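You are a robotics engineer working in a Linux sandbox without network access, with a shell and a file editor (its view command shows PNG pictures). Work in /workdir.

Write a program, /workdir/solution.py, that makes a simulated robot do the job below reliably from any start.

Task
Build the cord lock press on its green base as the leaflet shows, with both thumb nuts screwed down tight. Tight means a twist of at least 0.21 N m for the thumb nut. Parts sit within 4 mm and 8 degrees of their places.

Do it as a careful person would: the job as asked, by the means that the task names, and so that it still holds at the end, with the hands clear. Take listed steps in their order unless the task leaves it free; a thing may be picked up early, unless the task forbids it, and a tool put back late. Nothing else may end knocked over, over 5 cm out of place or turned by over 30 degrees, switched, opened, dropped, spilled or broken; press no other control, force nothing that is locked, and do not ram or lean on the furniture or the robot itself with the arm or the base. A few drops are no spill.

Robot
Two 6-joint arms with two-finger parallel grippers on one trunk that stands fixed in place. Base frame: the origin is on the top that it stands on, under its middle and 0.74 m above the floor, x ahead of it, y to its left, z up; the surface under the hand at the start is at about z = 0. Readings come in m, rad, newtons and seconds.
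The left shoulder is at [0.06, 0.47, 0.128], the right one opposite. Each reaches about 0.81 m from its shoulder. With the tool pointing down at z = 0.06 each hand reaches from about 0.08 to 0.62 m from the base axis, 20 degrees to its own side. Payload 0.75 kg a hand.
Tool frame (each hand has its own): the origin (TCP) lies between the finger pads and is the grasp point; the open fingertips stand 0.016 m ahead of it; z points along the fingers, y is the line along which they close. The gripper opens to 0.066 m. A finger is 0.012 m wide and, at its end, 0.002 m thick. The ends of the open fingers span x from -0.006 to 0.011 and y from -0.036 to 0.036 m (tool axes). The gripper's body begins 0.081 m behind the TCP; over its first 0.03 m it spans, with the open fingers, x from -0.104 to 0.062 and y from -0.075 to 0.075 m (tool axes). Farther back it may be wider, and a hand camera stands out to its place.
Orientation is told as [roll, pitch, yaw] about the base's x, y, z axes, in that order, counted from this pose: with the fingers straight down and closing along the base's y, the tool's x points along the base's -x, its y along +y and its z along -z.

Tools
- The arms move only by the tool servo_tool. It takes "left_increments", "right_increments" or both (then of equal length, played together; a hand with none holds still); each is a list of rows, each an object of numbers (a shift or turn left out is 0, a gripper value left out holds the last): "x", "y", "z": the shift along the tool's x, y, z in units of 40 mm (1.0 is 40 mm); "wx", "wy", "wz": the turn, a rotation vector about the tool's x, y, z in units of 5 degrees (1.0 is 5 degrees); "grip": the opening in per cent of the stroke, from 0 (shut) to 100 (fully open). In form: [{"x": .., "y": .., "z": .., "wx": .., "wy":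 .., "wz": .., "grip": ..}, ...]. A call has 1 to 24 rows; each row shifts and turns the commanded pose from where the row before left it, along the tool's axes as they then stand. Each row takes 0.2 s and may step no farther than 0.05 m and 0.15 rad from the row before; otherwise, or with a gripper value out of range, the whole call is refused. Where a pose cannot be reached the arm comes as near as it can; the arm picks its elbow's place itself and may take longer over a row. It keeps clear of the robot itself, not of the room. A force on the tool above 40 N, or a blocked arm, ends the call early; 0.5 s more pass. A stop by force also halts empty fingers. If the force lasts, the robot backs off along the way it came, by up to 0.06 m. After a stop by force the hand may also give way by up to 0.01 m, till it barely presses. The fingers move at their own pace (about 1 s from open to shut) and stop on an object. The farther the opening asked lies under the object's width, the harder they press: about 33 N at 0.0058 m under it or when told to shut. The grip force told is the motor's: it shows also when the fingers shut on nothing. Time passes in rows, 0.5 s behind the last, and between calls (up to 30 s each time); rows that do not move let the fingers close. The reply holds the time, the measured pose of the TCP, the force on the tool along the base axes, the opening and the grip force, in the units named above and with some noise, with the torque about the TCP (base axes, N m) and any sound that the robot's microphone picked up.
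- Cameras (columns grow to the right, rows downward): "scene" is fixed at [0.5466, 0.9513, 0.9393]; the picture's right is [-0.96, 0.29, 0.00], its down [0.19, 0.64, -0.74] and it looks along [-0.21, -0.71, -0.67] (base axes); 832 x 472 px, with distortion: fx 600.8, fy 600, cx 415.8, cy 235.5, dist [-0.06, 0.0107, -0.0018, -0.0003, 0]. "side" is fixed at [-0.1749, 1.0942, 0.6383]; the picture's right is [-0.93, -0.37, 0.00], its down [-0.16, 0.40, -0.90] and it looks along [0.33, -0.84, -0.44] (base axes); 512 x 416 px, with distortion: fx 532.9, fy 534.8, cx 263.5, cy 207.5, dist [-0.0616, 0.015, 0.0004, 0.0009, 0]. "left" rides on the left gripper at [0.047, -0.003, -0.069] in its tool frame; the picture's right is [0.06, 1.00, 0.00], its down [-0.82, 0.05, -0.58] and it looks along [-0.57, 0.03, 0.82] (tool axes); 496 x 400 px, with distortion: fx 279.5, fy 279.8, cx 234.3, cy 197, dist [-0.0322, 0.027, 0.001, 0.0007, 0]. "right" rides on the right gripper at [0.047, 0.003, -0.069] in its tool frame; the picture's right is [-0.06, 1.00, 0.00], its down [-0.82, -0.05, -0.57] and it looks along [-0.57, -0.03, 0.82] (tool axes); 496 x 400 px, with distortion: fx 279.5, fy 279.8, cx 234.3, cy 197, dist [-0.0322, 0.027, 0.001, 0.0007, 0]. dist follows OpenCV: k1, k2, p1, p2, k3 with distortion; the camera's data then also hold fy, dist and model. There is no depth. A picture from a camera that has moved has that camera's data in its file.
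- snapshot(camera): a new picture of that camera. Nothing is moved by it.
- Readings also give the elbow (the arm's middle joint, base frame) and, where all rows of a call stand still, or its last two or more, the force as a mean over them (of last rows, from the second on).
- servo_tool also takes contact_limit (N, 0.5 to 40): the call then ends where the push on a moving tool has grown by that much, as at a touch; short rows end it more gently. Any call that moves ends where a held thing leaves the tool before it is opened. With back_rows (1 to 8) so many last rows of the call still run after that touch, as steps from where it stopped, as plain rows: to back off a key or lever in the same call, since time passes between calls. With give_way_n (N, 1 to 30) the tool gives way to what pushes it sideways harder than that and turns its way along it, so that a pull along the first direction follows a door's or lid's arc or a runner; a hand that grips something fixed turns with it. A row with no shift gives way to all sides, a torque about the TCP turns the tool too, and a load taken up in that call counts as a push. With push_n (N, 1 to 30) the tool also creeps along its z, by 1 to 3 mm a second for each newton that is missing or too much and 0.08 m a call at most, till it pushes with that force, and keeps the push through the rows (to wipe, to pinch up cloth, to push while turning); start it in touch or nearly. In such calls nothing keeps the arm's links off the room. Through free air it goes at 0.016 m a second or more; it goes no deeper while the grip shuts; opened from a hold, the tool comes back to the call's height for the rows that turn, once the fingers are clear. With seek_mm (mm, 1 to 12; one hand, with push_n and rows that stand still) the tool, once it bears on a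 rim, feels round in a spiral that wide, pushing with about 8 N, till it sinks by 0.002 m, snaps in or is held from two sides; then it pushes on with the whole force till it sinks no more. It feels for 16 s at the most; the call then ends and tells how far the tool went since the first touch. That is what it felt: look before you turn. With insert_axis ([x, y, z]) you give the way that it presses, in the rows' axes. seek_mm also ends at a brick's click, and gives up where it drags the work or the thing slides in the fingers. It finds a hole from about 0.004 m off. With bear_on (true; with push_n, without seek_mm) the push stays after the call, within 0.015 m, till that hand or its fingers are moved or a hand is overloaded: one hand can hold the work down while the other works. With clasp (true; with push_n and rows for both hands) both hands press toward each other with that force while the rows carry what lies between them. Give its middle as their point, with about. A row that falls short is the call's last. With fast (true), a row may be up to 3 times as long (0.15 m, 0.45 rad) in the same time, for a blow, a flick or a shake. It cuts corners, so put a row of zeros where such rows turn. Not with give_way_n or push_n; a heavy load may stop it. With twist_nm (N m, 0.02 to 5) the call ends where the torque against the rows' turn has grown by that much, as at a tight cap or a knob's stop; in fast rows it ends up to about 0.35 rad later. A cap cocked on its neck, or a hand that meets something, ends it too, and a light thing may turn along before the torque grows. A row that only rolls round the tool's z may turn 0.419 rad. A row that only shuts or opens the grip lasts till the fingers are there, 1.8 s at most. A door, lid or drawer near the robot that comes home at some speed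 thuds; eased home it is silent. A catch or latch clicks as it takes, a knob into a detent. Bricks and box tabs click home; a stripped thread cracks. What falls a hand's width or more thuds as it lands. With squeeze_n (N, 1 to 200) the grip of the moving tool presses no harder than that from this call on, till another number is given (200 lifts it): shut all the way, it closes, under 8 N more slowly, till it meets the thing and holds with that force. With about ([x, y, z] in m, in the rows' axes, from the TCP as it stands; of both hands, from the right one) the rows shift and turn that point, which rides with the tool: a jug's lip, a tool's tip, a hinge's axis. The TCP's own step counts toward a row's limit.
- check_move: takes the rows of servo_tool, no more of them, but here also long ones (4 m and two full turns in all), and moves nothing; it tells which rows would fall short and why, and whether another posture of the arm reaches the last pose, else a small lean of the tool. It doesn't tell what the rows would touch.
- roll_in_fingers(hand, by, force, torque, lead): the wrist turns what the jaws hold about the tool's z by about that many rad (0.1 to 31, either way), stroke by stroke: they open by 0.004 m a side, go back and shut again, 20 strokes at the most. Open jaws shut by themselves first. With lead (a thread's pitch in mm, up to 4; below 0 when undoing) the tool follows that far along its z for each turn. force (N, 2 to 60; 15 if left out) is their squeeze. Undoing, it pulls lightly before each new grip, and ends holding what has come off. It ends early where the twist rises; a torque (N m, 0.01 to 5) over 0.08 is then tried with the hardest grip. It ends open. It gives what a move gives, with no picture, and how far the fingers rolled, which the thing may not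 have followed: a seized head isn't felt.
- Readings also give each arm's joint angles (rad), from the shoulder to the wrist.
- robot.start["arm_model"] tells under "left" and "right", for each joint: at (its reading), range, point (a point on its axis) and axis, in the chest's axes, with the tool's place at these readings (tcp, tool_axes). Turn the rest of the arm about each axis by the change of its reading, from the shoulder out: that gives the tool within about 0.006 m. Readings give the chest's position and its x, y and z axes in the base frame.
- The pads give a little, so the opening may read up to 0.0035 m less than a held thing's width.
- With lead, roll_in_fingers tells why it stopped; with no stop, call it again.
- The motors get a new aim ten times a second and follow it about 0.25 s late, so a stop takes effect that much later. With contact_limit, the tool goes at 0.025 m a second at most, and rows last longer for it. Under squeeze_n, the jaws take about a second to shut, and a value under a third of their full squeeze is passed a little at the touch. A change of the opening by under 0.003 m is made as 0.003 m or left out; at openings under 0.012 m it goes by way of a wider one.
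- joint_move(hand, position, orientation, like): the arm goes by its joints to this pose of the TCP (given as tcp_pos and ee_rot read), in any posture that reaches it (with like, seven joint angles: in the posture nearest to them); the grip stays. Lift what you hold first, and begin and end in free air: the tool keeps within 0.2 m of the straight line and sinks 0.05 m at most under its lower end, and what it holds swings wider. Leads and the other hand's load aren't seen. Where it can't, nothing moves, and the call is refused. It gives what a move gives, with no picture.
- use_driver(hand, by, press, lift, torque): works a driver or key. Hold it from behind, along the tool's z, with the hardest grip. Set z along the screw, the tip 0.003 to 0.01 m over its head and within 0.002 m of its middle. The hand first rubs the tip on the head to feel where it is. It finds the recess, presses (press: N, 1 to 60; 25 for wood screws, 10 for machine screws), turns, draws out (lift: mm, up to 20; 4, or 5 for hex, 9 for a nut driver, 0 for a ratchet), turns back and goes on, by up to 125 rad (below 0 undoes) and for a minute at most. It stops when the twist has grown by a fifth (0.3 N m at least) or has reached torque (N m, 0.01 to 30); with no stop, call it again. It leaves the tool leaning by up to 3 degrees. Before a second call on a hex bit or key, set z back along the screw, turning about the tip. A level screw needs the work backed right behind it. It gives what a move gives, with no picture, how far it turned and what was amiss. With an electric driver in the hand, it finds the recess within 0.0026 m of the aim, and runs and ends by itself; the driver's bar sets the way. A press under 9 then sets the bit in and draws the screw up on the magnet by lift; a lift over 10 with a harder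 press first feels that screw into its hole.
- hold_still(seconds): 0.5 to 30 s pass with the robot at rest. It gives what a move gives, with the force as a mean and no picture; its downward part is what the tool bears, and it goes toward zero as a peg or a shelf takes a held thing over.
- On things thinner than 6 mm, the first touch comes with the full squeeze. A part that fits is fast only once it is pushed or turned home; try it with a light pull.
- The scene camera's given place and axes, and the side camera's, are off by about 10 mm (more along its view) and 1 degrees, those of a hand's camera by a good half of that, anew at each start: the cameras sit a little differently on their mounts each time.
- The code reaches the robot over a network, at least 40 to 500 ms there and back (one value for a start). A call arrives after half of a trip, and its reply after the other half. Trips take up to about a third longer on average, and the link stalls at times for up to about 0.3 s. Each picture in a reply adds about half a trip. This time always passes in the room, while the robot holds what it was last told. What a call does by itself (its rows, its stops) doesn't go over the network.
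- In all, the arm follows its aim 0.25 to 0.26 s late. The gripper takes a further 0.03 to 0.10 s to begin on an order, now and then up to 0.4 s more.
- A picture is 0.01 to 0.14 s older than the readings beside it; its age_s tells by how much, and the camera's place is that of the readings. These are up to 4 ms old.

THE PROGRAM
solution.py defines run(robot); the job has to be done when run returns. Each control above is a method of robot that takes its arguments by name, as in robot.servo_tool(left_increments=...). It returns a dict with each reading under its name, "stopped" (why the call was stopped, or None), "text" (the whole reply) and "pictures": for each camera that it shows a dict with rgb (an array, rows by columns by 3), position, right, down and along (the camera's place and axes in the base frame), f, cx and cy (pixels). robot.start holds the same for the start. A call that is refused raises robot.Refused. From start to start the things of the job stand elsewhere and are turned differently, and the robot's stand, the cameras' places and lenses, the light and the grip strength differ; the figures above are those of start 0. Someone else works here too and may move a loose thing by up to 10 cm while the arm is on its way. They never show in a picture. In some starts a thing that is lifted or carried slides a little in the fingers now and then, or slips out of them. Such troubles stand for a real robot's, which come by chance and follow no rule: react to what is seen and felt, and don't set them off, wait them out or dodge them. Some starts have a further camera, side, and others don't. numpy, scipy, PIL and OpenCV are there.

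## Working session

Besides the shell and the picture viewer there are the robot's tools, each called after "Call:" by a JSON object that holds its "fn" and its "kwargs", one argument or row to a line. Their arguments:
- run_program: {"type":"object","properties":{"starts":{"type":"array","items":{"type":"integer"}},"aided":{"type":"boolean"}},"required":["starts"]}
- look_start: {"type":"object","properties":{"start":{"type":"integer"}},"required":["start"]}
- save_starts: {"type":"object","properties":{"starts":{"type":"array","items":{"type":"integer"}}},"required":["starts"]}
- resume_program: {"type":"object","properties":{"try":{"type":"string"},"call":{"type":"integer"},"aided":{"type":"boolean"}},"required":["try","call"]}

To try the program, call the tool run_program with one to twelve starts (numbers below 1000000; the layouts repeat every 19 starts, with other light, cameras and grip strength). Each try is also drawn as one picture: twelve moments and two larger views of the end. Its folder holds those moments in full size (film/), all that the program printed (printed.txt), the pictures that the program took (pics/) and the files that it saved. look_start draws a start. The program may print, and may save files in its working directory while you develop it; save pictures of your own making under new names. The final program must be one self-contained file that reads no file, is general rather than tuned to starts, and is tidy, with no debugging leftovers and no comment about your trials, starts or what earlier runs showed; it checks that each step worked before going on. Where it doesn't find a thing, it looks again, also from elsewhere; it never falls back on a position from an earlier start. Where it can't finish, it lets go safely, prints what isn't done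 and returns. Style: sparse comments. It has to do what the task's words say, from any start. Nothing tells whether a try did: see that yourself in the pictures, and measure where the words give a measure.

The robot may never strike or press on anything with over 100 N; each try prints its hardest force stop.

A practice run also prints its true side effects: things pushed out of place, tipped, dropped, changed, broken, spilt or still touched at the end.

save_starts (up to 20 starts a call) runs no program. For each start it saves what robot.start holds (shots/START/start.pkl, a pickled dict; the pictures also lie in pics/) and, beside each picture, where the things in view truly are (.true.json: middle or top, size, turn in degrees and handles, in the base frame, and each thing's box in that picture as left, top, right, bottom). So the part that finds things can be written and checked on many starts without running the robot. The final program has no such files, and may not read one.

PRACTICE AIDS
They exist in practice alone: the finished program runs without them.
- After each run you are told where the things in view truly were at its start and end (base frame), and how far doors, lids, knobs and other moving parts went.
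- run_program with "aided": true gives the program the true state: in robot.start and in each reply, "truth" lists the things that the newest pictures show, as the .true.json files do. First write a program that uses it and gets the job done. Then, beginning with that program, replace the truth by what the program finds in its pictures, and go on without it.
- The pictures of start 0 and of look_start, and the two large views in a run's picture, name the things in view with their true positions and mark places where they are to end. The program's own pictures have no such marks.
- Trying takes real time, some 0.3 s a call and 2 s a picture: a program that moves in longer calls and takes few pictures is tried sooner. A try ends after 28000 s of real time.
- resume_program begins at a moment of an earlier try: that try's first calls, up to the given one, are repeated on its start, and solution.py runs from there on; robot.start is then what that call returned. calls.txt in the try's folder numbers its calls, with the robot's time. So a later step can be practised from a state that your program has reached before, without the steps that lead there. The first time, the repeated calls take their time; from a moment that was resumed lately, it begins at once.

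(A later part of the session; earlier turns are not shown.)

```bash
cd /workdir; cat src/a_geom.py src/b_vision.py
```

```text
"""Builds the cord lock press, measuring every grasp and fit with the hand cameras."""
from dataclasses import dataclass
from functools import cached_property

import cv2
import numpy as np
from scipy.spatial.transform import Rotation

MM = 1e-3
DEG = np.pi / 180
DOWN = np.diag([-1.0, 1.0, -1.0])
SIDES = {'left': -1, 'right': 1}


class Trouble(Exception):
    """A step did not work and may be tried again."""


def best(options):
    return max(options, key=lambda option: option[0], default=(-1.0,))


# ---------------------------------------------------------------- poses

def rot(*vector):
    return cv2.Rodrigues(np.array(vector, float))[0]


def pose(position=(0, 0, 0), axes=np.eye(3)):
    T = np.eye(4)
    T[:3, :3], T[:3, 3] = axes, position
    return T


def flat(x, y, yaw=0.0, z=0.0):
    return pose((x, y, z), rot(0, 0, yaw))


def up(height):
    return pose((0, 0, height))


def inv(T):
    return pose(-T[:3, :3].T @ T[:3, 3], T[:3, :3].T)


def apply(T, points):
    return np.asarray(points) @ T[:3, :3].T + T[:3, 3]


def step(change):
    return pose(change[:3], rot(*change[3:]))


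def gap(A, B):
    D = inv(A) @ B
    return np.r_[D[:3, 3], Rotation.from_matrix(D[:3, :3]).as_rotvec()]


def adjoint(T):
    R = T[:3, :3]
    return np.block([[R, np.cross(T[:3, 3], R.T).T], [np.zeros((3, 3)), R]])


def norm(v):
    return np.linalg.norm(v, axis=-1)


def unit(v):
    return v / np.maximum(norm(v), 1e-12)[..., None]


def square_up(columns):
    u, _, v = np.linalg.svd(np.array(columns, float).T)
    return u @ v


def heading(T):
    return np.arctan2(T[1, 0], T[0, 0])


def tool_pose(position, yaw, tilt=0.0):
    """Tool whose camera looks along yaw, with the fingers swung forward by tilt."""
    return pose(position, rot(0, 0, yaw) @ rot(0, -tilt, 0) @ DOWN)


# ---------------------------------------------------------------- kinematics

UPPER_ARM = np.array([0.05955, 0, 0.3])
FOREARM, WRIST_TO_TCP = 0.3, 0.1997
JOINT_LOW = np.array([-2.9, -1.7, 0.42, -2.9, 0.25, -2.9])
JOINT_HIGH = np.array([2.9, 1.12, 2.9, 2.9, 2.08, 2.9])


def shoulder(side):
    return np.array([0.06, -0.47 * SIDES[side], 0.128])


def forward(side, q):
    s = SIDES[side]
    return (pose(shoulder(side), rot(0, 0, s * q[0]) @ rot(0, q[1], 0))
            @ pose(UPPER_ARM, rot(0, q[2], 0))
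            @ pose((0, 0, FOREARM), rot(0, 0, s * q[3]) @ rot(0, q[4], 0) @ rot(0, 0, s * q[5]))
            @ up(WRIST_TO_TCP))


def inverse(side, T):
    """Joint angles for a tool pose; beyond reach, those of the stretched arm."""
    s, upper = SIDES[side], norm(UPPER_ARM)
    w = T[:3, 3] - WRIST_TO_TCP * T[:3, 2] - shoulder(side)
    waist, crook = np.arctan2(w[1], w[0]), np.arctan2(UPPER_ARM[0], UPPER_ARM[2])
    bend = np.arccos(np.clip((w @ w - upper ** 2 - FOREARM ** 2) / (2 * upper * FOREARM), -1, 1))
    lift = (np.arctan2(np.hypot(w[0], w[1]), w[2]) - crook
            - np.arctan2(FOREARM * np.sin(bend), upper + FOREARM * np.cos(bend)))
    M = (rot(0, 0, waist) @ rot(0, lift + bend + crook, 0)).T @ T[:3, :3]
    return np.array([s * waist, lift, bend + crook, s * np.arctan2(M[1, 2], M[0, 2]),
                     np.arccos(np.clip(M[2, 2], -1, 1)), s * np.arctan2(M[2, 1], -M[2, 0])])


def joint_room(q):
    return min((q - JOINT_LOW).min(), (JOINT_HIGH - q).min())


def jacobian(side, q):
    T = forward(side, q)
    return np.array([gap(T, forward(side, q + d)) for d in np.eye(6) * 1e-5]).T / 1e-5


# ---------------------------------------------------------------- the things

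@dataclass(frozen=True)
class Solid:
    form: str
    x: float
    rx: float
    ry: float
    low: float
    high: float


def box(length, width, low, high):
    return Solid('box', 0.0, length * MM / 2, width * MM / 2, low * MM, high * MM)


def rods(places, radius, low, high, form='rod'):
    return [Solid(form, x * MM, radius * MM, radius * MM, low * MM, high * MM) for x in places]


def holes(places, radius, low, high):
    return rods(places, radius, low, high, 'hole')


@dataclass(frozen=True, eq=False)
class Kind:
    """The first solid of a shape is the body that has the colour and is gripped."""
    name: str
    colour: str
    count: int
    shape: list

    @property
    def body(self):
        return self.shape[0]

    @property
    def round(self):
        return self.body.form == 'rod'

    @property
    def solids(self):
        return [s for s in self.shape if s.form != 'hole']

    @property
    def height(self):
        return max(s.high for s in self.shape)

    @property
    def size(self):
        return np.hypot(self.body.rx, self.height)


POSTS, POCKETS = (-72, 72), (-36, 0, 36)
BASE = Kind('base', 'green', 1, [box(190, 80, 0, 22), *rods(POSTS, 6, 22, 120.5),
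                                 *rods(POSTS, 4, 120.5, 133.5), *holes(POCKETS, 14.25, 14, 22)])
NEST = Kind('nest', '', 3, [*rods([0], 12.9, 0, 26), *holes([0], 9.6, 3, 26)])
COLLAR = Kind('collar', 'black', 2, [*rods([0], 12, 0, 20), *holes([0], 6.8, 0, 20)])
SPRING = Kind('spring', 'red', 2, rods([0], 10.8, 0, 44))
PLATE = Kind('plate', '', 1, [box(180, 34, 1, 10.8), *holes(POSTS, 7.25, 1, 10.8),
                              *holes(POCKETS, 6.1, 1, 10.8)])
PUNCH = Kind('punch', 'brass', 3, [*rods([0], 8.9, 28, 38), *rods([0], 4.45, 0, 28)])
BAR = Kind('bar', 'brown', 1, [box(180, 34, 0, 14), *holes(POSTS, 6.65, 0, 14)])
NUT = Kind('nut', 'brass', 2, [*rods([0], 13.6, 3.5, 14), *holes([0], 4.4, 3.5, 14)])
HOLDER = Kind('holder', 'tan', 1, [box(140, 32, 0, 24)])
DRAWING = Kind('drawing on the leaflet', 'green', 1, [box(157, 66, -0.1, 0)])
DRAWING_POSE = pose((0, 0, 46 * MM), rot(63 * DEG, 0, 0))
PARTS = (BAR, PLATE, SPRING, NEST, COLLAR, PUNCH, NUT)


def outline(shape, eye):
    """Points along the edges of a shape, with the piece of edge that each stands for."""
    points, pieces = [], []

    def line(a, b, n):
        a, b = np.array(a), np.array(b)
        points.append(a + (b - a) * (np.arange(n)[:, None] + 0.5) / n)
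        pieces.append(np.tile((b - a) / n, (n, 1)))

    for s in shape:
        if s.form == 'box':
            corners = [(s.rx, s.ry), (-s.rx, s.ry), (-s.rx, -s.ry), (s.rx, -s.ry)]
            for i, (a, b) in enumerate(zip(corners, corners[1:] + corners[:1])):
                line((*a, s.low), (*a, s.high), 3)
                for z in (s.low, s.high):
                    line((*a, z), (*b, z), 12 if i % 2 else 36)
            continue
        n = 32 if s.rx > 8 * MM else 20
        angle = (np.arange(n) + 0.5) * 2 * np.pi / n
        cos, sin = s.rx * np.cos(angle), s.rx * np.sin(angle)
        for z in (s.low, s.high):
            points.append(np.c_[s.x + cos, sin, np.full(n, z)])
            pieces.append(np.c_[-sin, cos, np.zeros(n)] * 2 * np.pi / n)
        if s.form == 'rod':
            dx, dy = eye[0] - s.x, eye[1]
            half = np.arccos(s.rx / max(np.hypot(dx, dy), 1.01 * s.rx))
            for a in np.arctan2(dy, dx) + np.array([-half, half]):
                rim = (s.x + s.rx * np.cos(a), s.rx * np.sin(a))
                line((*rim, s.low), (*rim, s.high), int(4 + (s.high - s.low) / (5 * MM)))
    return np.vstack(points), np.vstack(pieces)


def hidden(shape, eye, points, skin=0.2 * MM):
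    """Which points the shape, thinner by skin, hides from the eye."""
    ray = eye - points
    ray = np.where(np.abs(ray) < 1e-9, 1e-9, ray)

    def slab(axis, low, high):
        a, b = (low - points[:, axis]) / ray[:, axis], (high - points[:, axis]) / ray[:, axis]
        return np.minimum(a, b), np.maximum(a, b)

    def tube(x, radius):
        o, d = points[:, :2] - (x, 0), ray[:, :2]
        a, b = (d * d).sum(1), (o * d).sum(1)
        square = b * b - a * ((o * o).sum(1) - radius ** 2)
        root = np.sqrt(np.maximum(square, 0))
        return np.where(square > 0, (-b - root) / a, 9), np.where(square > 0, (root - b) / a, -9)

    def span(s, by):
        if s.form == 'box':
            parts = [slab(0, by - s.rx, s.rx - by), slab(1, by - s.ry, s.ry - by)]
        else:
            parts = [tube(s.x, s.rx - by)]
        enter, leave = zip(*parts, slab(2, s.low + by, s.high - by))
        return np.maximum(np.max(enter, 0), 0), np.minimum(np.min(leave, 0), 1)

    bores = [span(s, -abs(skin)) for s in shape if s.form == 'hole']
    result = np.zeros(len(points), bool)
    for s in shape:
        if s.form != 'hole':
            enter, leave = span(s, skin)
            hit = leave > enter
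            for a, b in bores:
                hit &= (a > enter) | (b < leave)
            result |= hit
    return result


# ---------------------------------------------------------------- pictures

FINGER_HULLS = MM * np.array([
    [(-6, 0, 17), (6, 0, 17), (6, 3, 17), (26, 0, -47), (24, 22, -45), (-12, 0, -30),
     (-12, 20, -50), (20, 0, -60)],
    [(x, y, z) for x, z in ((24, -45), (31, -54), (20, -62), (-5, -55)) for y in (0, 45)]])


def nominal_mount(side):
    s = SIDES[side]
    return pose((0.047, 0.0028 * s, -0.0688), square_up(
        [(-0.06 * s, 0.9982, 0), (-0.8168, -0.049 * s, -0.5748), (-0.5738, -0.0344 * s, 0.8183)]))


def sample(image, uv):
    grid = uv.astype(np.float32).reshape(len(uv), -1, 2)
    values = cv2.remap(image, grid[..., 0], grid[..., 1], cv2.INTER_LINEAR,
                       borderMode=cv2.BORDER_REPLICATE)
    return values.reshape(uv.shape[:-1] + image.shape[2:])


def blur(image, sigma):
    return cv2.GaussianBlur(image.astype(np.float32), (0, 0), sigma)


class View:
    """A hand camera's picture and what can be read from it."""

    def __init__(self, side, picture, joints, opening):
        self.side, self.joints, self.opening, self.rgb = side, joints, opening, picture['rgb']
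        self.size = np.array(self.rgb.shape[1::-1])
        self.focal = np.array([picture['f'], picture.get('fy', picture['f'])])
        self.centre = np.array([picture['cx'], picture['cy']])
        self.dist = picture.get('dist', np.zeros(5))
        self.camera = forward(side, joints) @ nominal_mount(side)
        self.free = np.ones(self.rgb.shape[:2], np.float32)
        self.masks = {}

    def pixels(self, points):
        xy = np.clip(points[..., :2] / np.maximum(points[..., 2:], 1e-4), -1.6, 1.6)
        x, y, r = xy[..., 0], xy[..., 1], (xy ** 2).sum(-1)
        k1, k2, p1, p2, k3 = self.dist
        g = 1 + r * (k1 + r * (k2 + r * k3))
        bent = np.stack([x * g + 2 * p1 * x * y + p2 * (r + 2 * x * x),
                         y * g + 2 * p2 * x * y + p1 * (r + 2 * y * y)], -1)
        return bent * self.focal + self.centre

    def motion(self, T, points):
        """Pixels of points that ride on pose T, and how a small change of T moves them."""
        seen = apply(T, points)
        uv = self.pixels(seen)
        shift = np.stack([self.pixels(seen + 1e-5 * axis) - uv for axis in T[:3, :3].T], -1) / 1e-5
        return uv, np.concatenate([shift, np.cross(points[:, None], shift)], -1)

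    def block_fingers(self, mount):
        self.free[:] = 1
        for sign in (-1, 1):
            for hull in FINGER_HULLS:
                p = apply(inv(mount), (hull + (0, self.opening / 2, 0)) * (1, sign, 1))
                uv = p[:, :2] / np.maximum(p[:, 2:], 3 * MM) * self.focal + self.centre
                cv2.fillConvexPoly(self.free, cv2.convexHull(uv.astype(np.int32)), 0)
        self.free[[0, -1]] = self.free[:, [0, -1]] = 0
        self.free = cv2.erode(self.free, np.ones((5, 5), np.uint8))

    @cached_property
    def linear(self):
        return (self.rgb.astype(np.float32) / 255) ** 2.2

    @cached_property
    def tones(self):
        """Redness, yellowness and lightness as log ratios to the table's grey."""
        log = np.log(blur(self.rgb, 0.8) + 4)
        tones = np.stack([log[..., 0] - log[..., 1], log[..., 1] - log[..., 2], log.mean(2)])
        grey = (np.abs(tones[0] - 0.05) < 0.2) & (np.abs(tones[1] - 0.03) < 0.2) & (tones[2] > 4.1)
        return tones - np.median(tones[:, grey] if grey.any() else tones[:, 0], 1)[:, None, None]

    def mask(self, colour):
        if colour not in self.masks:
            red, yellow, light = self.tones
            self.masks[colour] = blur({
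                'green': (red < -0.15) & (yellow > 0.05),
                'red': (red > 0.5) & (yellow < 0.25),
                'brass': (yellow > 0.42 - 0.5 * np.clip(light, 0, 0.4)) & (red > -0.12) & (red < 0.5),
                'brown': (red > 0.25) & (red < 0.7) & (yellow > 0.1) & (yellow < 0.5),
                'tan': (red > 0.1) & (red < 0.4) & (yellow > 0.2) & (yellow < 0.6),
                'black': (light < -0.8) & (np.abs(red) < 0.3) & (np.abs(yellow) < 0.3),
            }[colour], 0.8)
        return self.masks[colour]

    @cached_property
    def edges(self):
        """The products of the picture's gradients: uu, uv and vv."""
        smooth = np.log(blur(self.rgb, 1.0) + 30)
        du, dv = (cv2.Sobel(smooth, cv2.CV_32F, *order, scale=1 / 8) for order in ((1, 0), (0, 1)))
        tensor = blur(np.stack([(du * du).sum(2), (du * dv).sum(2), (dv * dv).sum(2)], -1), 0.7)
        return tensor / (tensor[..., :1] + tensor[..., 2:] + 0.035 ** 2)


def search(image, uv, normals, reach):
    """Offset along each normal to the likeliest edge, and its strength in grey levels."""
    along = np.arange(-reach - 1.5, reach + 1.6, 0.5)
    across = normals[:, None, ::-1] * (-1, 1) * np.array([-1.2, 0, 1.2])[:, None]
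    profile = sample(image, uv[:, None, None] + along[:, None, None] * normals[:, None, None]
                     + across[:, None]).mean(2)
    slope = norm(profile[:, 3:-1] + profile[:, 4:] - profile[:, 1:-3] - profile[:, :-4])
    slope *= 39 / (profile.mean((1, 2))[:, None] + 1e-3) ** 0.55
    along, middle = along[3:-3], slope[:, 1:-1]
    peaks = (middle >= slope[:, :-2]) & (middle > slope[:, 2:])
    merit = peaks * np.sqrt(middle) * np.exp(-(along / reach) ** 2)
    rows, best = np.arange(len(uv)), merit.argmax(1)
    a, b, c = (slope[rows, best + i] for i in range(3))
    offset = along[best] + np.clip(0.25 * (a - c) / np.minimum(a - 2 * b + c, -1e-6), -0.5, 0.5)
    return offset, b * peaks.any(1)


@dataclass
class Match:
    """A correction to a pose, what the picture tells about it, and how well things agree."""
    change: np.ndarray
    information: np.ndarray
    edge_score: float
    colour_score: float
    length: float


class Fit:
    """Fits a kind's model to one view, from pose T in the camera frame with covariance cov."""

    def __init__(self, view, kind, T, cov, blockers=()):
        self.view, self.kind, self.T, self.cov, self.blockers = view, kind, T, cov, blockers

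    def clear(self, T, points):
        seen = apply(T, points)
        ok = (seen[:, 2] > 0.02) & (sample(self.view.free, self.view.pixels(seen)) > 0.9)
        for kind, B in self.blockers:
            back = inv(B)
            ok &= ~hidden(kind.shape, back[:3, 3], apply(back, seen), -0.5 * MM)
        return ok

    def contour(self, T):
        """Visible edge points with their normals in the picture and the pixels they span."""
        eye = inv(T)[:3, 3]
        points, pieces = outline(self.kind.shape, eye)
        if self.kind is SPRING:
            side = unit(np.cross(pieces, points - eye)) * MM
            a, b = (hidden(self.kind.shape, eye, eye + 3 * (points + s - eye), 0) for s in (side, -side))
            ok = a != b
        else:
            ok = ~hidden(self.kind.shape, eye, points)
        ok &= self.clear(T, points)
        points, pieces = points[ok], pieces[ok]
        run = (self.view.pixels(apply(T, points + 0.01 * pieces)) - self.view.pixels(apply(T, points))) * 100
        return points, unit(run)[:, ::-1] * (-1, 1), norm(run)

    def halo(self, T):
        """Points within and around the body's silhouette, weighted to tell its colour from the rest."""
        body = self.kind.body
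        points = outline([body], inv(T)[:3, 3])[0]
        uv = self.view.pixels(apply(T, points)).astype(np.float32)
        loop = cv2.convexHull(uv, returnPoints=False)[:, 0]
        loop = np.r_[loop, loop[0]]
        way = np.r_[0, np.cumsum(norm(np.diff(uv[loop], axis=0)))]
        rim = np.stack([np.interp(np.linspace(0, way[-1], 32, endpoint=False), way, c)
                        for c in points[loop].T], 1)
        middle = np.array([0, 0, (body.low + body.high) / 2])
        scales = np.repeat([0.6, 0.87, 1.15, 1.45], len(rim))
        points = middle + scales[:, None] * (np.tile(rim, (4, 1)) - middle)
        ok = self.clear(T, points)
        inside, outside = ok & (scales < 1), ok & (scales > 1)
        weights = inside / max(inside.sum(), 8) - outside / max(outside.sum(), 8)
        return points[ok], weights[ok]

    def colours(self, T):
        """The colour's mask; for a spring, with the gaps between its coils filled."""
        mask = self.view.mask(self.kind.colour)
        if self.kind is not SPRING:
            return mask
        size = int(np.clip(9 * MM * self.view.focal[0] / max(T[2, 3], 0.05), 3, 31)) | 1
        disc = cv2.getStructuringElement(cv2.MORPH_ELLIPSE, (size, size))
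        return blur(cv2.morphologyEx((mask > 0.35).astype(np.uint8), cv2.MORPH_CLOSE, disc), 1.0)

    def coarse(self, points, normals, spans):
        """Draws poses from the prior and narrows down on those that suit edges and colour."""
        thin = slice(None, None, len(points) // 90 + 1)
        uv, moves = self.view.motion(self.T, points[thin])
        nu, nv = normals[thin].T
        edge_weights = np.c_[nu * nu, 2 * nu * nv, nv * nv] * (spans[thin] / spans[thin].sum())[:, None]
        if self.kind.colour:
            halo, halo_weights = self.halo(self.T)
            mask = self.colours(self.T)
        root = np.linalg.cholesky(self.cov + 1e-12 * np.eye(6))
        mean, spread = np.zeros(6), np.eye(6)
        noise = np.random.default_rng(0).normal(size=(1500, 6))
        for _ in range(4):
            draws = mean + noise @ spread.T
            changes = draws @ root.T
            score = -0.012 * (draws ** 2).sum(1)
            if self.kind is not SPRING:
                at = uv + np.tensordot(changes, moves, (1, 2))
                score += (sample(self.view.edges, at) * sample(self.view.free, at)[..., None]
                          * edge_weights).sum((1, 2))
            if self.kind.colour and len(halo):
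                halo_uv, halo_moves = self.view.motion(self.T, halo)
                at = halo_uv + np.tensordot(changes, halo_moves, (1, 2))
                score += (sample(mask, at) - 0.5) * sample(self.view.free, at) @ halo_weights
            best = draws[np.argsort(-score)[:30]]
            mean, apart = best[:3].mean(0), best - best[0]
            spread = np.linalg.cholesky(0.6 * apart.T @ apart / len(best) + 1e-4 * np.eye(6))
        return root @ best[0]

    def run(self):
        view, change = self.view, np.zeros(6)
        points, normals, spans = self.contour(self.T)
        if len(points) < 8 or spans.sum() < 20:
            return None
        moves = view.motion(self.T, points)[1]
        if np.einsum('nij,jk,nik->n', moves, self.cov, moves).mean() > 1.3 ** 2:
            change = self.coarse(points, normals, spans)
        mask = self.colours(self.T) if self.kind.colour else None
        image = mask[..., None] if self.kind is SPRING else view.linear
        for reach in (3.5, 2.5, 2.0):
            T = self.T @ step(change)
            points, normals, spans = self.contour(T)
            if len(points) < 8:
                return None
            uv, moves = view.motion(T, points)
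            offsets, strength = search(image, uv, normals, reach)
            slopes = np.einsum('ni,nij->nj', normals, moves)
            shares = np.minimum(spans / 5, 1)
            trust = shares * np.clip(strength / 8 - 0.25, 0, 1) * min(1, 50 / shares.sum())
            sigma = (0.3 if self.kind is not SPRING else 0.6) * reach
            wanted = offsets + slopes @ change
            for _ in range(3):
                misses = wanted - slopes @ change
                weighted = slopes.T * trust / (sigma ** 2 + misses ** 2)
                information = weighted @ slopes
                change = self.cov @ np.linalg.solve(np.eye(6) + information @ self.cov, weighted @ wanted)
        agrees = (np.abs(wanted - slopes @ change) < 1.7 * sigma) & (strength > 3.5)
        colour_score = 1.0
        if self.kind.colour:
            halo, halo_weights = self.halo(T)
            colour_score -= halo_weights[halo_weights > 0].sum()
            if len(halo):
                colour_score += sample(mask, view.pixels(apply(T, halo))) @ halo_weights
        return Match(change, information, agrees @ spans / spans.sum(), colour_score, spans.sum())


def finger_lines(opening):
    """Points and directions along the fingers' edges, in the tool frame."""
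    lines = MM * np.array([[(-3.2, 0, 14.5), (-10.6, 0, -29.5)], [(-1.8, 0, 16.5), (2.6, 0, 16.5)],
                           [(8.3, 1.4, 14.5), (17.4, 19.6, -29.5)]]) + (0, opening / 2 + 0.7 * MM, 0)
    points, runs = [], []
    for sign in (-1, 1):
        for (a, b), n in zip(lines * (1, sign, 1), (24, 6, 24)):
            points.append(a + (b - a) * np.linspace(0, 1, n)[:, None])
            runs.append(np.tile(unit(b - a), (n, 1)))
    return np.vstack(points), np.vstack(runs)


def finger_corners(views):
    """The fingers' foremost corners: what stays dark in most pictures taken wide open."""
    light = np.percentile([view.tones[2] for view in views], 65, axis=0)
    dark = cv2.morphologyEx((light < -0.5).astype(np.uint8), cv2.MORPH_OPEN, np.ones((3, 3), np.uint8))
    _, labels, stats, _ = cv2.connectedComponentsWithStats(dark)
    uv = np.argwhere((dark > 0) & (stats[labels, cv2.CC_STAT_AREA] > 3000))[:, ::-1]
    halves = [uv[sign * (uv[:, 0] - views[0].centre[0]) > 0] for sign in (-1, 1)]
    return np.array([half[np.argmin(sign * half[:, 0] + 1.5 * half[:, 1])]
                     for sign, half in zip((-1, 1), halves)])


def fit_fingers(views, mount):
    """The camera's place on its hand, from where its pictures show the fingers."""
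    prior = np.diag(np.array([4 * MM, 4 * MM, 8 * MM, 0.008, 0.008, 0.008]) ** -2.0)
    wide = [view for view in views if view.opening > 0.06]
    corners, change = finger_corners(wide), np.zeros(6)
    tips = np.array([(7 * MM, sign * (wide[0].opening / 2 + MM), 16.5 * MM) for sign in (-1, 1)])
    for _ in range(4):
        T = inv(mount @ step(change))
        uv, moves = wide[0].motion(T, tips)
        slopes = -moves.reshape(4, 6) @ adjoint(inv(T))
        change = np.linalg.solve(prior + slopes.T @ slopes, slopes.T @ ((corners - uv).ravel() + slopes @ change))
    for reach in (12, 8, 5, 3, 2, 2):
        slopes, wanted = [], []
        T = inv(mount @ step(change))
        for view in views:
            points, runs = finger_lines(view.opening)
            uv, moves = view.motion(T, points)
            normals = unit(view.pixels(apply(T, points + runs * 1e-4)) - uv)[:, ::-1] * (-1, 1)
            offsets, strength = search(view.linear, uv, normals, reach)
            ok = (strength > 12) & (uv > 5).all(1) & (uv < view.size - 5).all(1)
            slopes.append(-np.einsum('ni,nij->nj', normals, moves)[ok] @ adjoint(inv(T)))
            wanted.append(offsets[ok] + slopes[-1] @ change)
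        slopes, wanted = np.vstack(slopes), np.concatenate(wanted)
        for _ in range(4):
            weighted = slopes.T * 0.1 / ((reach / 4) ** 2 + (wanted - slopes @ change) ** 2)
            change = np.linalg.solve(prior + weighted @ slopes, weighted @ wanted)
    debug('fingers', len(wanted), np.percentile(np.abs(wanted - slopes @ change), [50, 90]))
    return mount @ step(change)
```

```bash
cd /workdir; cat src/c_map.py src/d_find.py src/e_arm.py
```

```text
# ---------------------------------------------------------------- what is known of the room

def spread(*sigmas):
    return np.diag(np.square(sigmas))


def on_table(shift, turn=1e-5):
    return spread(shift, shift, 0.15 * MM, 1e-5, 1e-5, turn)


@dataclass(eq=False)
class Thing:
    """local is the pose on the parent: the table (None), another thing or a hand's camera."""
    kind: Kind
    local: np.ndarray
    parent: object = None


class Map:
    """A Kalman filter over the arms' errors and the poses of the things."""
    SLACK = spread(*np.repeat([0.6 * MM, 0.0017], 3))

    def __init__(self):
        self.cov = np.zeros((0, 0))
        self.things = []
        self.offsets = {side: np.zeros(6) for side in SIDES}
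        self.mount = {side: nominal_mount(side) for side in SIDES}
        self.slack = {side: np.zeros(6) for side in SIDES}
        self.last_joints = {side: np.zeros(6) for side in SIDES}
        self.offset_slot = {side: self.grow(self.offset_cov(side)) for side in SIDES}
        at_tips = adjoint(inv(self.mount['left']) @ up(10 * MM))
        mount_cov = at_tips @ spread(0.3 * MM, 0.3 * MM, 0.6 * MM, .01, .005, .004) @ at_tips.T
        self.mount_slot = {side: self.grow(mount_cov) for side in SIDES}
        self.slack_slot = {side: self.grow(self.SLACK) for side in SIDES}

    @staticmethod
    def offset_cov(side):
        """Joint readings may be degrees off, yet leave the fingertips within millimetres."""
        J = jacobian(side, inverse(side, tool_pose((0.3, -0.15 * SIDES[side], 0.2), 0)))[:3]
        return np.linalg.inv(np.linalg.inv(spread(.03, .02, .02, .07, .03, .05)) + J.T @ J / 0.008 ** 2)

    def grow(self, cov):
        n = len(self.cov)
        self.cov = np.pad(self.cov, (0, 6))
        self.cov[n:, n:] = cov
        return slice(n, n + 6)

    def slot(self, thing):
        start = len(self.cov) - 6 * (len(self.things) - self.things.index(thing))
        return slice(start, start + 6)

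    def add(self, kind, T, cov):
        self.grow(cov)
        self.things.append(Thing(kind, T))
        return self.things[-1]

    def forget(self, thing):
        slot = self.slot(thing)
        self.cov = np.delete(np.delete(self.cov, slot, 0), slot, 1)
        self.things.remove(thing)

    def attach(self, thing, parent, local, cov):
        thing.parent, thing.local, slot = parent, local, self.slot(thing)
        self.cov[slot] = self.cov[:, slot] = 0
        self.cov[slot, slot] = cov

    def loosen(self, thing, cov):
        self.cov[self.slot(thing), self.slot(thing)] += cov

    def tool(self, side, joints):
        """The true tool pose at these joint readings."""
        return forward(side, joints + self.offsets[side]) @ step(self.slack[side])

    def joints(self, side, T):
        """The joint readings at which the tool is truly at T."""
        return inverse(side, T @ inv(step(self.slack[side]))) - self.offsets[side]

    def where(self, thing):
        if isinstance(thing.parent, Thing):
            return self.where(thing.parent) @ thing.local
        return thing.local

    def in_view(self, thing, view):
        return thing.local if thing.parent == view.side else inv(view.camera) @ self.where(thing)

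    def aim(self, view):
        view.camera = self.tool(view.side, view.joints) @ self.mount[view.side]

    def enter(self, view):
        """Begins work on a picture: the arm's small unmodelled error fades as its posture changes."""
        side, slot = view.side, self.slack_slot[view.side]
        keep = 0.85 * np.exp(-norm(view.joints - self.last_joints[side]) / 0.6)
        self.last_joints[side] = view.joints
        self.slack[side] = self.slack[side] * keep
        self.cov[slot] *= keep
        self.cov[:, slot] *= keep
        self.cov[slot, slot] += (1 - keep ** 2) * self.SLACK
        view.block_fingers(self.mount[side])
        self.aim(view)

    def sensitivity(self, thing, view):
        """How the errors of the filter's state move a thing in a view."""
        side = view.side
        H = np.zeros((6, len(self.cov)))
        H[:, self.slot(thing)] = np.eye(6)
        if thing.parent == side:
            return H
        if thing.parent is not None:
            H[:, self.slot(thing.parent)] = adjoint(inv(thing.local))
        by_camera = -adjoint(inv(self.in_view(thing, view)))
        by_tool = by_camera @ adjoint(inv(self.mount[side]))
        H[:, self.mount_slot[side]] = by_camera
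        H[:, self.slack_slot[side]] = by_tool
        H[:, self.offset_slot[side]] = by_tool @ jacobian(side, view.joints + self.offsets[side])
        return H

    def blockers(self, thing, view):
        """The other things near the line of sight, with their poses in the view."""
        sight = unit(self.in_view(thing, view)[:3, 3])
        others = [(other.kind, self.in_view(other, view)) for other in self.things
                  if other is not thing and (other.parent not in SIDES or other.parent == view.side)]
        return [(kind, T) for kind, T in others
                if norm(np.cross(T[:3, 3], sight)) < kind.size + thing.kind.size]

    def match(self, thing, view):
        H, T = self.sensitivity(thing, view), self.in_view(thing, view)
        return Fit(view, thing.kind, T, H @ self.cov @ H.T, self.blockers(thing, view)).run()

    def measure(self, thing, view):
        """Refines the map by a thing; True if it is seen, False if it is missing, None if hidden."""
        match = self.match(thing, view)
        if match is None:
            return None
        if match.edge_score < 0.45 or match.colour_score < 0.3:
            return False
        H = self.sensitivity(thing, view)
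        PH = self.cov @ H.T
        prior = H @ PH
        change = PH @ np.linalg.solve(prior + 1e-14 * np.eye(6), match.change)
        self.cov -= PH @ np.linalg.solve(np.eye(6) + match.information @ prior, match.information) @ PH.T
        self.cov = (self.cov + self.cov.T) / 2
        for side in SIDES:
            self.offsets[side] = self.offsets[side] + change[self.offset_slot[side]]
            self.mount[side] = self.mount[side] @ step(change[self.mount_slot[side]])
            self.slack[side] = self.slack[side] + change[self.slack_slot[side]]
        for other in self.things:
            other.local = other.local @ step(change[self.slot(other)])
        self.aim(view)
        return True


# ---------------------------------------------------------------- finding things

CELL = 1.5 * MM
GRID_ORIGIN, GRID_SHAPE = np.array([-0.03, -0.6]), (496, 768)


def from_above(view, image, level):
    """An image laid out on the plane z = level, and how well the view shows each cell."""
    cells = np.stack(np.mgrid[3.5:GRID_SHAPE[0]:8, 3.5:GRID_SHAPE[1]:8], -1)
    points = np.dstack([GRID_ORIGIN + cells * CELL, np.full(cells.shape[:2], level)])
    seen = apply(inv(view.camera), points)
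    steep = np.clip((view.camera[2, 3] - level) / norm(seen) - 0.45, 0, 1)
    coarse = np.dstack([view.pixels(seen), steep / norm(seen) ** 2 * (seen[..., 2] > 0.05)])
    fine = cv2.resize(coarse.astype(np.float32), GRID_SHAPE[::-1])
    return sample(image, fine[..., :2]), sample(view.free, fine[..., :2]) * fine[..., 2]


def balanced(inside, outside):
    return (inside / inside.sum() - outside / outside.sum()).astype(np.float32)


def kernel_axes(reach, yaw=0.0):
    x, y = np.mgrid[-int(reach / CELL):int(reach / CELL) + 1, -int(reach / CELL):int(reach / CELL) + 1] * CELL
    return x * np.cos(yaw) + y * np.sin(yaw), y * np.cos(yaw) - x * np.sin(yaw)


def evidence(view, kind):
    """How much each cell looks like a kind (of long kinds: like a piece of it) in one view."""
    body, r = kind.body, np.hypot(*kernel_axes(0.03))
    if kind.colour:
        level = DRAWING_POSE[2, 3] if kind is DRAWING else 0.4 * body.low + 0.6 * body.high
        image, weight = from_above(view, view.mask(kind.colour), level)
        kernel = balanced(r < 0.85 * body.rx, (r > body.rx + 0.009) & (r < 0.03)) if kind.round else None
    else:
        image, weight = from_above(view, view.tones[2], body.high)
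        bore = kind.shape[-1].rx
        kernel = balanced((r > bore + MM / 2) & (r < bore + 3 * MM), (r > bore / 2) & (r < bore - MM / 2))
    if kernel is None:
        return image, weight
    response = cv2.filter2D(image, -1, kernel)
    if kind is NEST:
        outer = balanced((r > bore) & (r < body.rx), (r > body.rx + MM) & (r < body.rx + 5 * MM))
        response = np.minimum(response, 2 * cv2.filter2D(image, -1, outer))
    if not kind.colour:
        response = np.clip(response / 0.35, 0, 1)
    return response, cv2.erode(weight, np.ones((13, 13), np.uint8))


def overview(layers):
    return sum(a * w for a, w in layers) / (sum(w for _, w in layers) + 0.5)


def hints(views, kind):
    """Poses at which a kind may stand, the likeliest first."""
    score = overview([evidence(view, kind) for view in views])
    yaws, body = np.zeros(GRID_SHAPE), kind.body
    if not kind.round:
        layer, score = score, np.full(GRID_SHAPE, -1.0)
        for yaw in np.arange(-180, 0, 2 if kind is PLATE else 5) * DEG:
            x, y = np.abs(kernel_axes(body.rx + 0.02, yaw))
            if kind is PLATE:
                inside = np.any([np.hypot(x - s.x, y) < 2.5 * MM for s in kind.shape[1:]], 0)
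            else:
                inside = (x < body.rx) & (y < body.ry)
            around = (x < body.rx + 0.015) & (y < body.ry + 0.015) & ~inside
            response = cv2.filter2D(layer, -1, balanced(inside, around))
            yaws[response > score] = yaw
            score = np.maximum(score, response)
    found = []
    for _ in range(2 * kind.count + 2):
        cell = np.unravel_index(score.argmax(), GRID_SHAPE)
        if score[cell] < 0.12:
            break
        T = flat(*(GRID_ORIGIN + np.array(cell) * CELL), yaws[cell])
        found.append(T @ DRAWING_POSE if kind is DRAWING else T)
        cv2.circle(score, (int(cell[1]), int(cell[0])), int((body.ry + 0.01) / CELL), -1, -1)
    return found


def guess_cov(kind, shift):
    cov = on_table(shift, 1e-5 if kind.round else shift / 0.12)
    if kind is DRAWING:
        tilted = adjoint(inv(DRAWING_POSE))
        cov = tilted @ (4 * cov + spread(0, 0, 2 * MM, 0.01, 0, 0)) @ tilted.T
    return cov


def rate(world, views, thing):
    """How well the best placed views agree that a thing is where the map has it."""
    scores, T = [], world.where(thing)
    for view in sorted(views, key=lambda v: norm(v.camera[:3, 3] - T[:3, 3] - (0, 0, 0.1))):
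        seen = inv(view.camera) @ T
        centre = apply(seen, [(0, 0, thing.kind.body.high)])
        if len(scores) == 5 or seen[2, 3] < 0.03 or sample(view.free, view.pixels(centre))[0] < 1:
            continue
        match = world.match(thing, view)
        if match:
            scores.append(match.edge_score * min(1, 0.5 + match.colour_score))
    return np.mean(sorted(scores)[len(scores) // 3:]) if scores else 0.0


def rate_guess(world, views, kind, T, cov):
    thing = world.add(kind, T, cov)
    score = rate(world, views, thing)
    world.forget(thing)
    return score


def locate_base(world, views, base):
    """Sets the base, with what it carries, where the views show it; false if they do not."""
    before, rated = base.local, []
    for T in [before] + hints(views, BASE)[:2]:
        T = T if T[:3, 0] @ before[:3, 0] > 0 else T @ flat(0, 0, np.pi)
        world.attach(base, None, T, guess_cov(BASE, 8 * MM))
        rated.append((rate(world, views, base), T))
    debug('base', [r[0] for r in rated])
    score, T = best(rated)
    world.attach(base, None, T if score > 0.55 else before, guess_cov(BASE, 8 * MM))
    return score > 0.55


def footprint(kind, T):
    body = kind.body
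    n = int((body.rx - body.ry) / 0.01) * 2 + 1
    return apply(T, np.outer(np.linspace(-1, 1, n) * (body.rx - body.ry), (1, 0, 0)))[:, :2], body.ry


def overlap(kind, T, other, B):
    (a, ra), (b, rb) = footprint(kind, T), footprint(other, B)
    return norm(a[:, None] - b).min() < ra + rb - 6 * MM


def discover(world, views, kinds):
    """Adds to the map what the views show of the kinds that it lacks."""
    def lacking(kind):
        return kind.count - sum(t.kind is kind for t in world.things)

    def taken(kind, T):
        return any(overlap(kind, T, t.kind, t.local) for t in world.things if t.parent is None)

    shift = 2.5 * MM
    rated = [(rate_guess(world, views, kind, T, guess_cov(kind, shift)), T, kind)
             for kind in kinds if lacking(kind) for T in hints(views, kind) if not taken(kind, T)]
    for score, T, kind in sorted(rated, key=lambda r: -r[0]):
        debug('rated', kind, score, T)
        if score > 0.6 and lacking(kind) and not taken(kind, T):
            world.add(kind, T, guess_cov(kind, shift))


def find_clutter(world, views):
    """Places where something dark or coloured stands that is none of the known things."""
    layers = []
    for view in views:
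        red, yellow, light = view.tones
        odd = (light < -0.7) | (np.abs(red) > 0.2) | (np.abs(yellow) > 0.2)
        layers.append(from_above(view, odd.astype(np.float32), 12 * MM))
    cells = np.argwhere(blur(overview(layers), 1.5)[::4, ::4] > 0.7) * 4
    places = GRID_ORIGIN + cells * CELL
    for thing in world.things:
        spine, radius = footprint(thing.kind, thing.local)
        places = places[norm(places[:, None] - spine).min(1) > 1.4 * radius + 6 * MM]
    return places


# ---------------------------------------------------------------- moving an arm

SAG = np.array([0, 0.016, 0.010, 0, 0, 0])
FRICTION = np.array([3.5, 9, 8, 2, 3, 4]) * 1e-3
MOST_LAG = np.array([25, 35, 35, 25, 25, 25]) * 1e-3
FREE_LAG = np.array([12, 22, 20, 12, 14, 18]) * 1e-3
FULL_OPENING = 0.066


class Stopped(Trouble):
    """The robot ended a move early; its motors then aim at where it is."""


class Link:
    """The robot, with its latest readings."""

    def __init__(self, robot):
        self.robot, self.state = robot, robot.start

    def call(self, control, **arguments):
        reply = getattr(self.robot, control)(**arguments)
        if 'clock' in reply:
            self.state = reply
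        return reply


class Arm:
    """Moves in joint readings: command is the motors' aim, strain how they lean on their friction."""

    def __init__(self, link, side):
        self.link, self.side = link, side
        self.command = self.joints - SAG
        self.strain = np.zeros(6)

    def read(self, name):
        return self.link.state[f'{self.side}_{name}']

    @property
    def joints(self):
        """The joint readings, steadied by the reading of the tool's pose."""
        q = np.delete(self.read('joint angles'), 2)
        axes = Rotation.from_euler('xyz', self.read('ee_rot')).as_matrix() @ DOWN
        miss = gap(forward(self.side, q), pose(self.read('tcp_pos'), axes))
        J = jacobian(self.side, q)
        weighted = J.T * np.repeat([0.3 * MM, 0.001], 3) ** -2.0
        return q + np.linalg.solve(weighted @ J + np.eye(6) / 0.0005 ** 2, weighted @ miss)

    @property
    def opening(self):
        return self.read('width')

    def picture(self):
        reply = self.link.call('snapshot', camera=self.side)
        return View(self.side, reply['pictures'][self.side], self.joints, self.opening)

    def play(self, commands, opening=None, **options):
        """One row for each command."""
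        for start in range(0, len(commands), 24):
            rows = []
            for q in commands[start:start + 24]:
                d = gap(forward(self.side, self.command), forward(self.side, q))
                values = np.r_[d[:3] / 0.04, d[3:] / (5 * DEG)].round(9).tolist()
                rows.append(dict(zip(('x', 'y', 'z', 'wx', 'wy', 'wz'), values)))
                self.strain = np.clip(self.strain + (q - self.command) / FRICTION, -1, 1)
                self.command = q
            if opening is not None:
                rows[0]['grip'] = float(np.clip(100 * opening / FULL_OPENING, 0, 100))
            reply = self.link.call('servo_tool', **{f'{self.side}_increments': rows}, **options)
            if reply['stopped']:
                self.command, self.strain = self.joints, np.zeros(6)
                raise Stopped(f"the {self.side} arm {reply['stopped']}")

    def eased(self, path, pace=1.0):
        """Commands along a path of joint readings that start and end gently."""
        corners = np.array([self.command] + [q - SAG for q in path])
        dense = np.vstack([np.linspace(a, b, 8, endpoint=False) for a, b in zip(corners, corners[1:])]
                          + [corners[-1]])
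        poses = [forward(self.side, q) for q in dense]
        gaps = np.array([gap(a, b) for a, b in zip(poses, poses[1:])])
        way = np.r_[0, np.cumsum(np.maximum(norm(gaps[:, :3]) / 0.04, norm(gaps[:, 3:]) / 0.13) + 1e-6)]
        rows = int(way[-1] / pace) + 3
        speeds = np.minimum(np.minimum(np.arange(rows) + 1, rows - np.arange(rows)), 3)
        marks = np.cumsum(speeds) / speeds.sum() * way[-1]
        return list(np.stack([np.interp(marks, way, c) for c in dense.T], 1))

    def move(self, path, opening=None, pace=1.0):
        self.play(self.eased(path, pace), opening)
        level = self.joints - SAG
        self.command = np.clip(self.command, level - FREE_LAG, level + FREE_LAG)

    def nudge(self, goal):
        """A short move that allows for friction; the light wrist makes up for the heavy joints."""
        q = self.joints
        change = goal - q
        left_over = change[:3] * (np.abs(change[:3]) < (0.0012, 0.003, 0.005))
        J = np.kron(np.eye(2), forward(self.side, q)[:3, :3]) @ jacobian(self.side, q)
        level = J[[0, 1, 5]]
        change += np.r_[-left_over, np.linalg.solve(level[:, 3:], level[:, :3] @ left_over)]
        change[3:] *= np.abs(change[3:]) > 0.0012
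        start = self.command + FRICTION * (np.sign(change) - self.strain) * (change != 0)
        rows = int(max(norm(J[:3] @ change) / (5 * MM), norm(J[3:] @ change) / 0.03)) + 1
        end = start + change
        end = np.clip(end, goal - SAG - MOST_LAG, goal - SAG + MOST_LAG)
        self.play(list(np.linspace(start, end, rows + 1)[1:]))

    def miss(self, goal):
        """How far the tool is from a goal: sideways, upward and turned."""
        here, there = forward(self.side, self.joints), forward(self.side, goal)
        off = here[:3, 3] - there[:3, 3]
        return norm(off[:2]), off[2], norm(gap(here, there)[3:])

    def trim(self, goal, sideways=0.5 * MM, upward=2.2 * MM, tries=8):
        for n in range(tries):
            off, high, turned = self.miss(goal)
            if off < sideways and abs(high) < upward and turned < 0.012:
                debug('trim', n, off, high, turned)
                return
            self.nudge(goal)
        debug('trim', tries, *self.miss(goal))

    def grip(self, opening):
        self.play([self.command], opening)

    def roll(self, angle, rate=0.4, **options):
        """Turns the last joint alone, to an angle counted clockwise."""
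        end = np.r_[self.command[:5], SIDES[self.side] * angle]
        rows = int(abs(end[5] - self.command[5]) / rate) + 1
        self.play(list(np.linspace(self.command, end, rows + 1)[1:]), **options)

    @property
    def rolled(self):
        return SIDES[self.side] * self.command[5]

    @property
    def twist(self):
        """The torque against a clockwise turn, the wrist's friction included."""
        return -np.dot(self.read('ft_torque'), forward(self.side, self.joints)[:3, 2])
```

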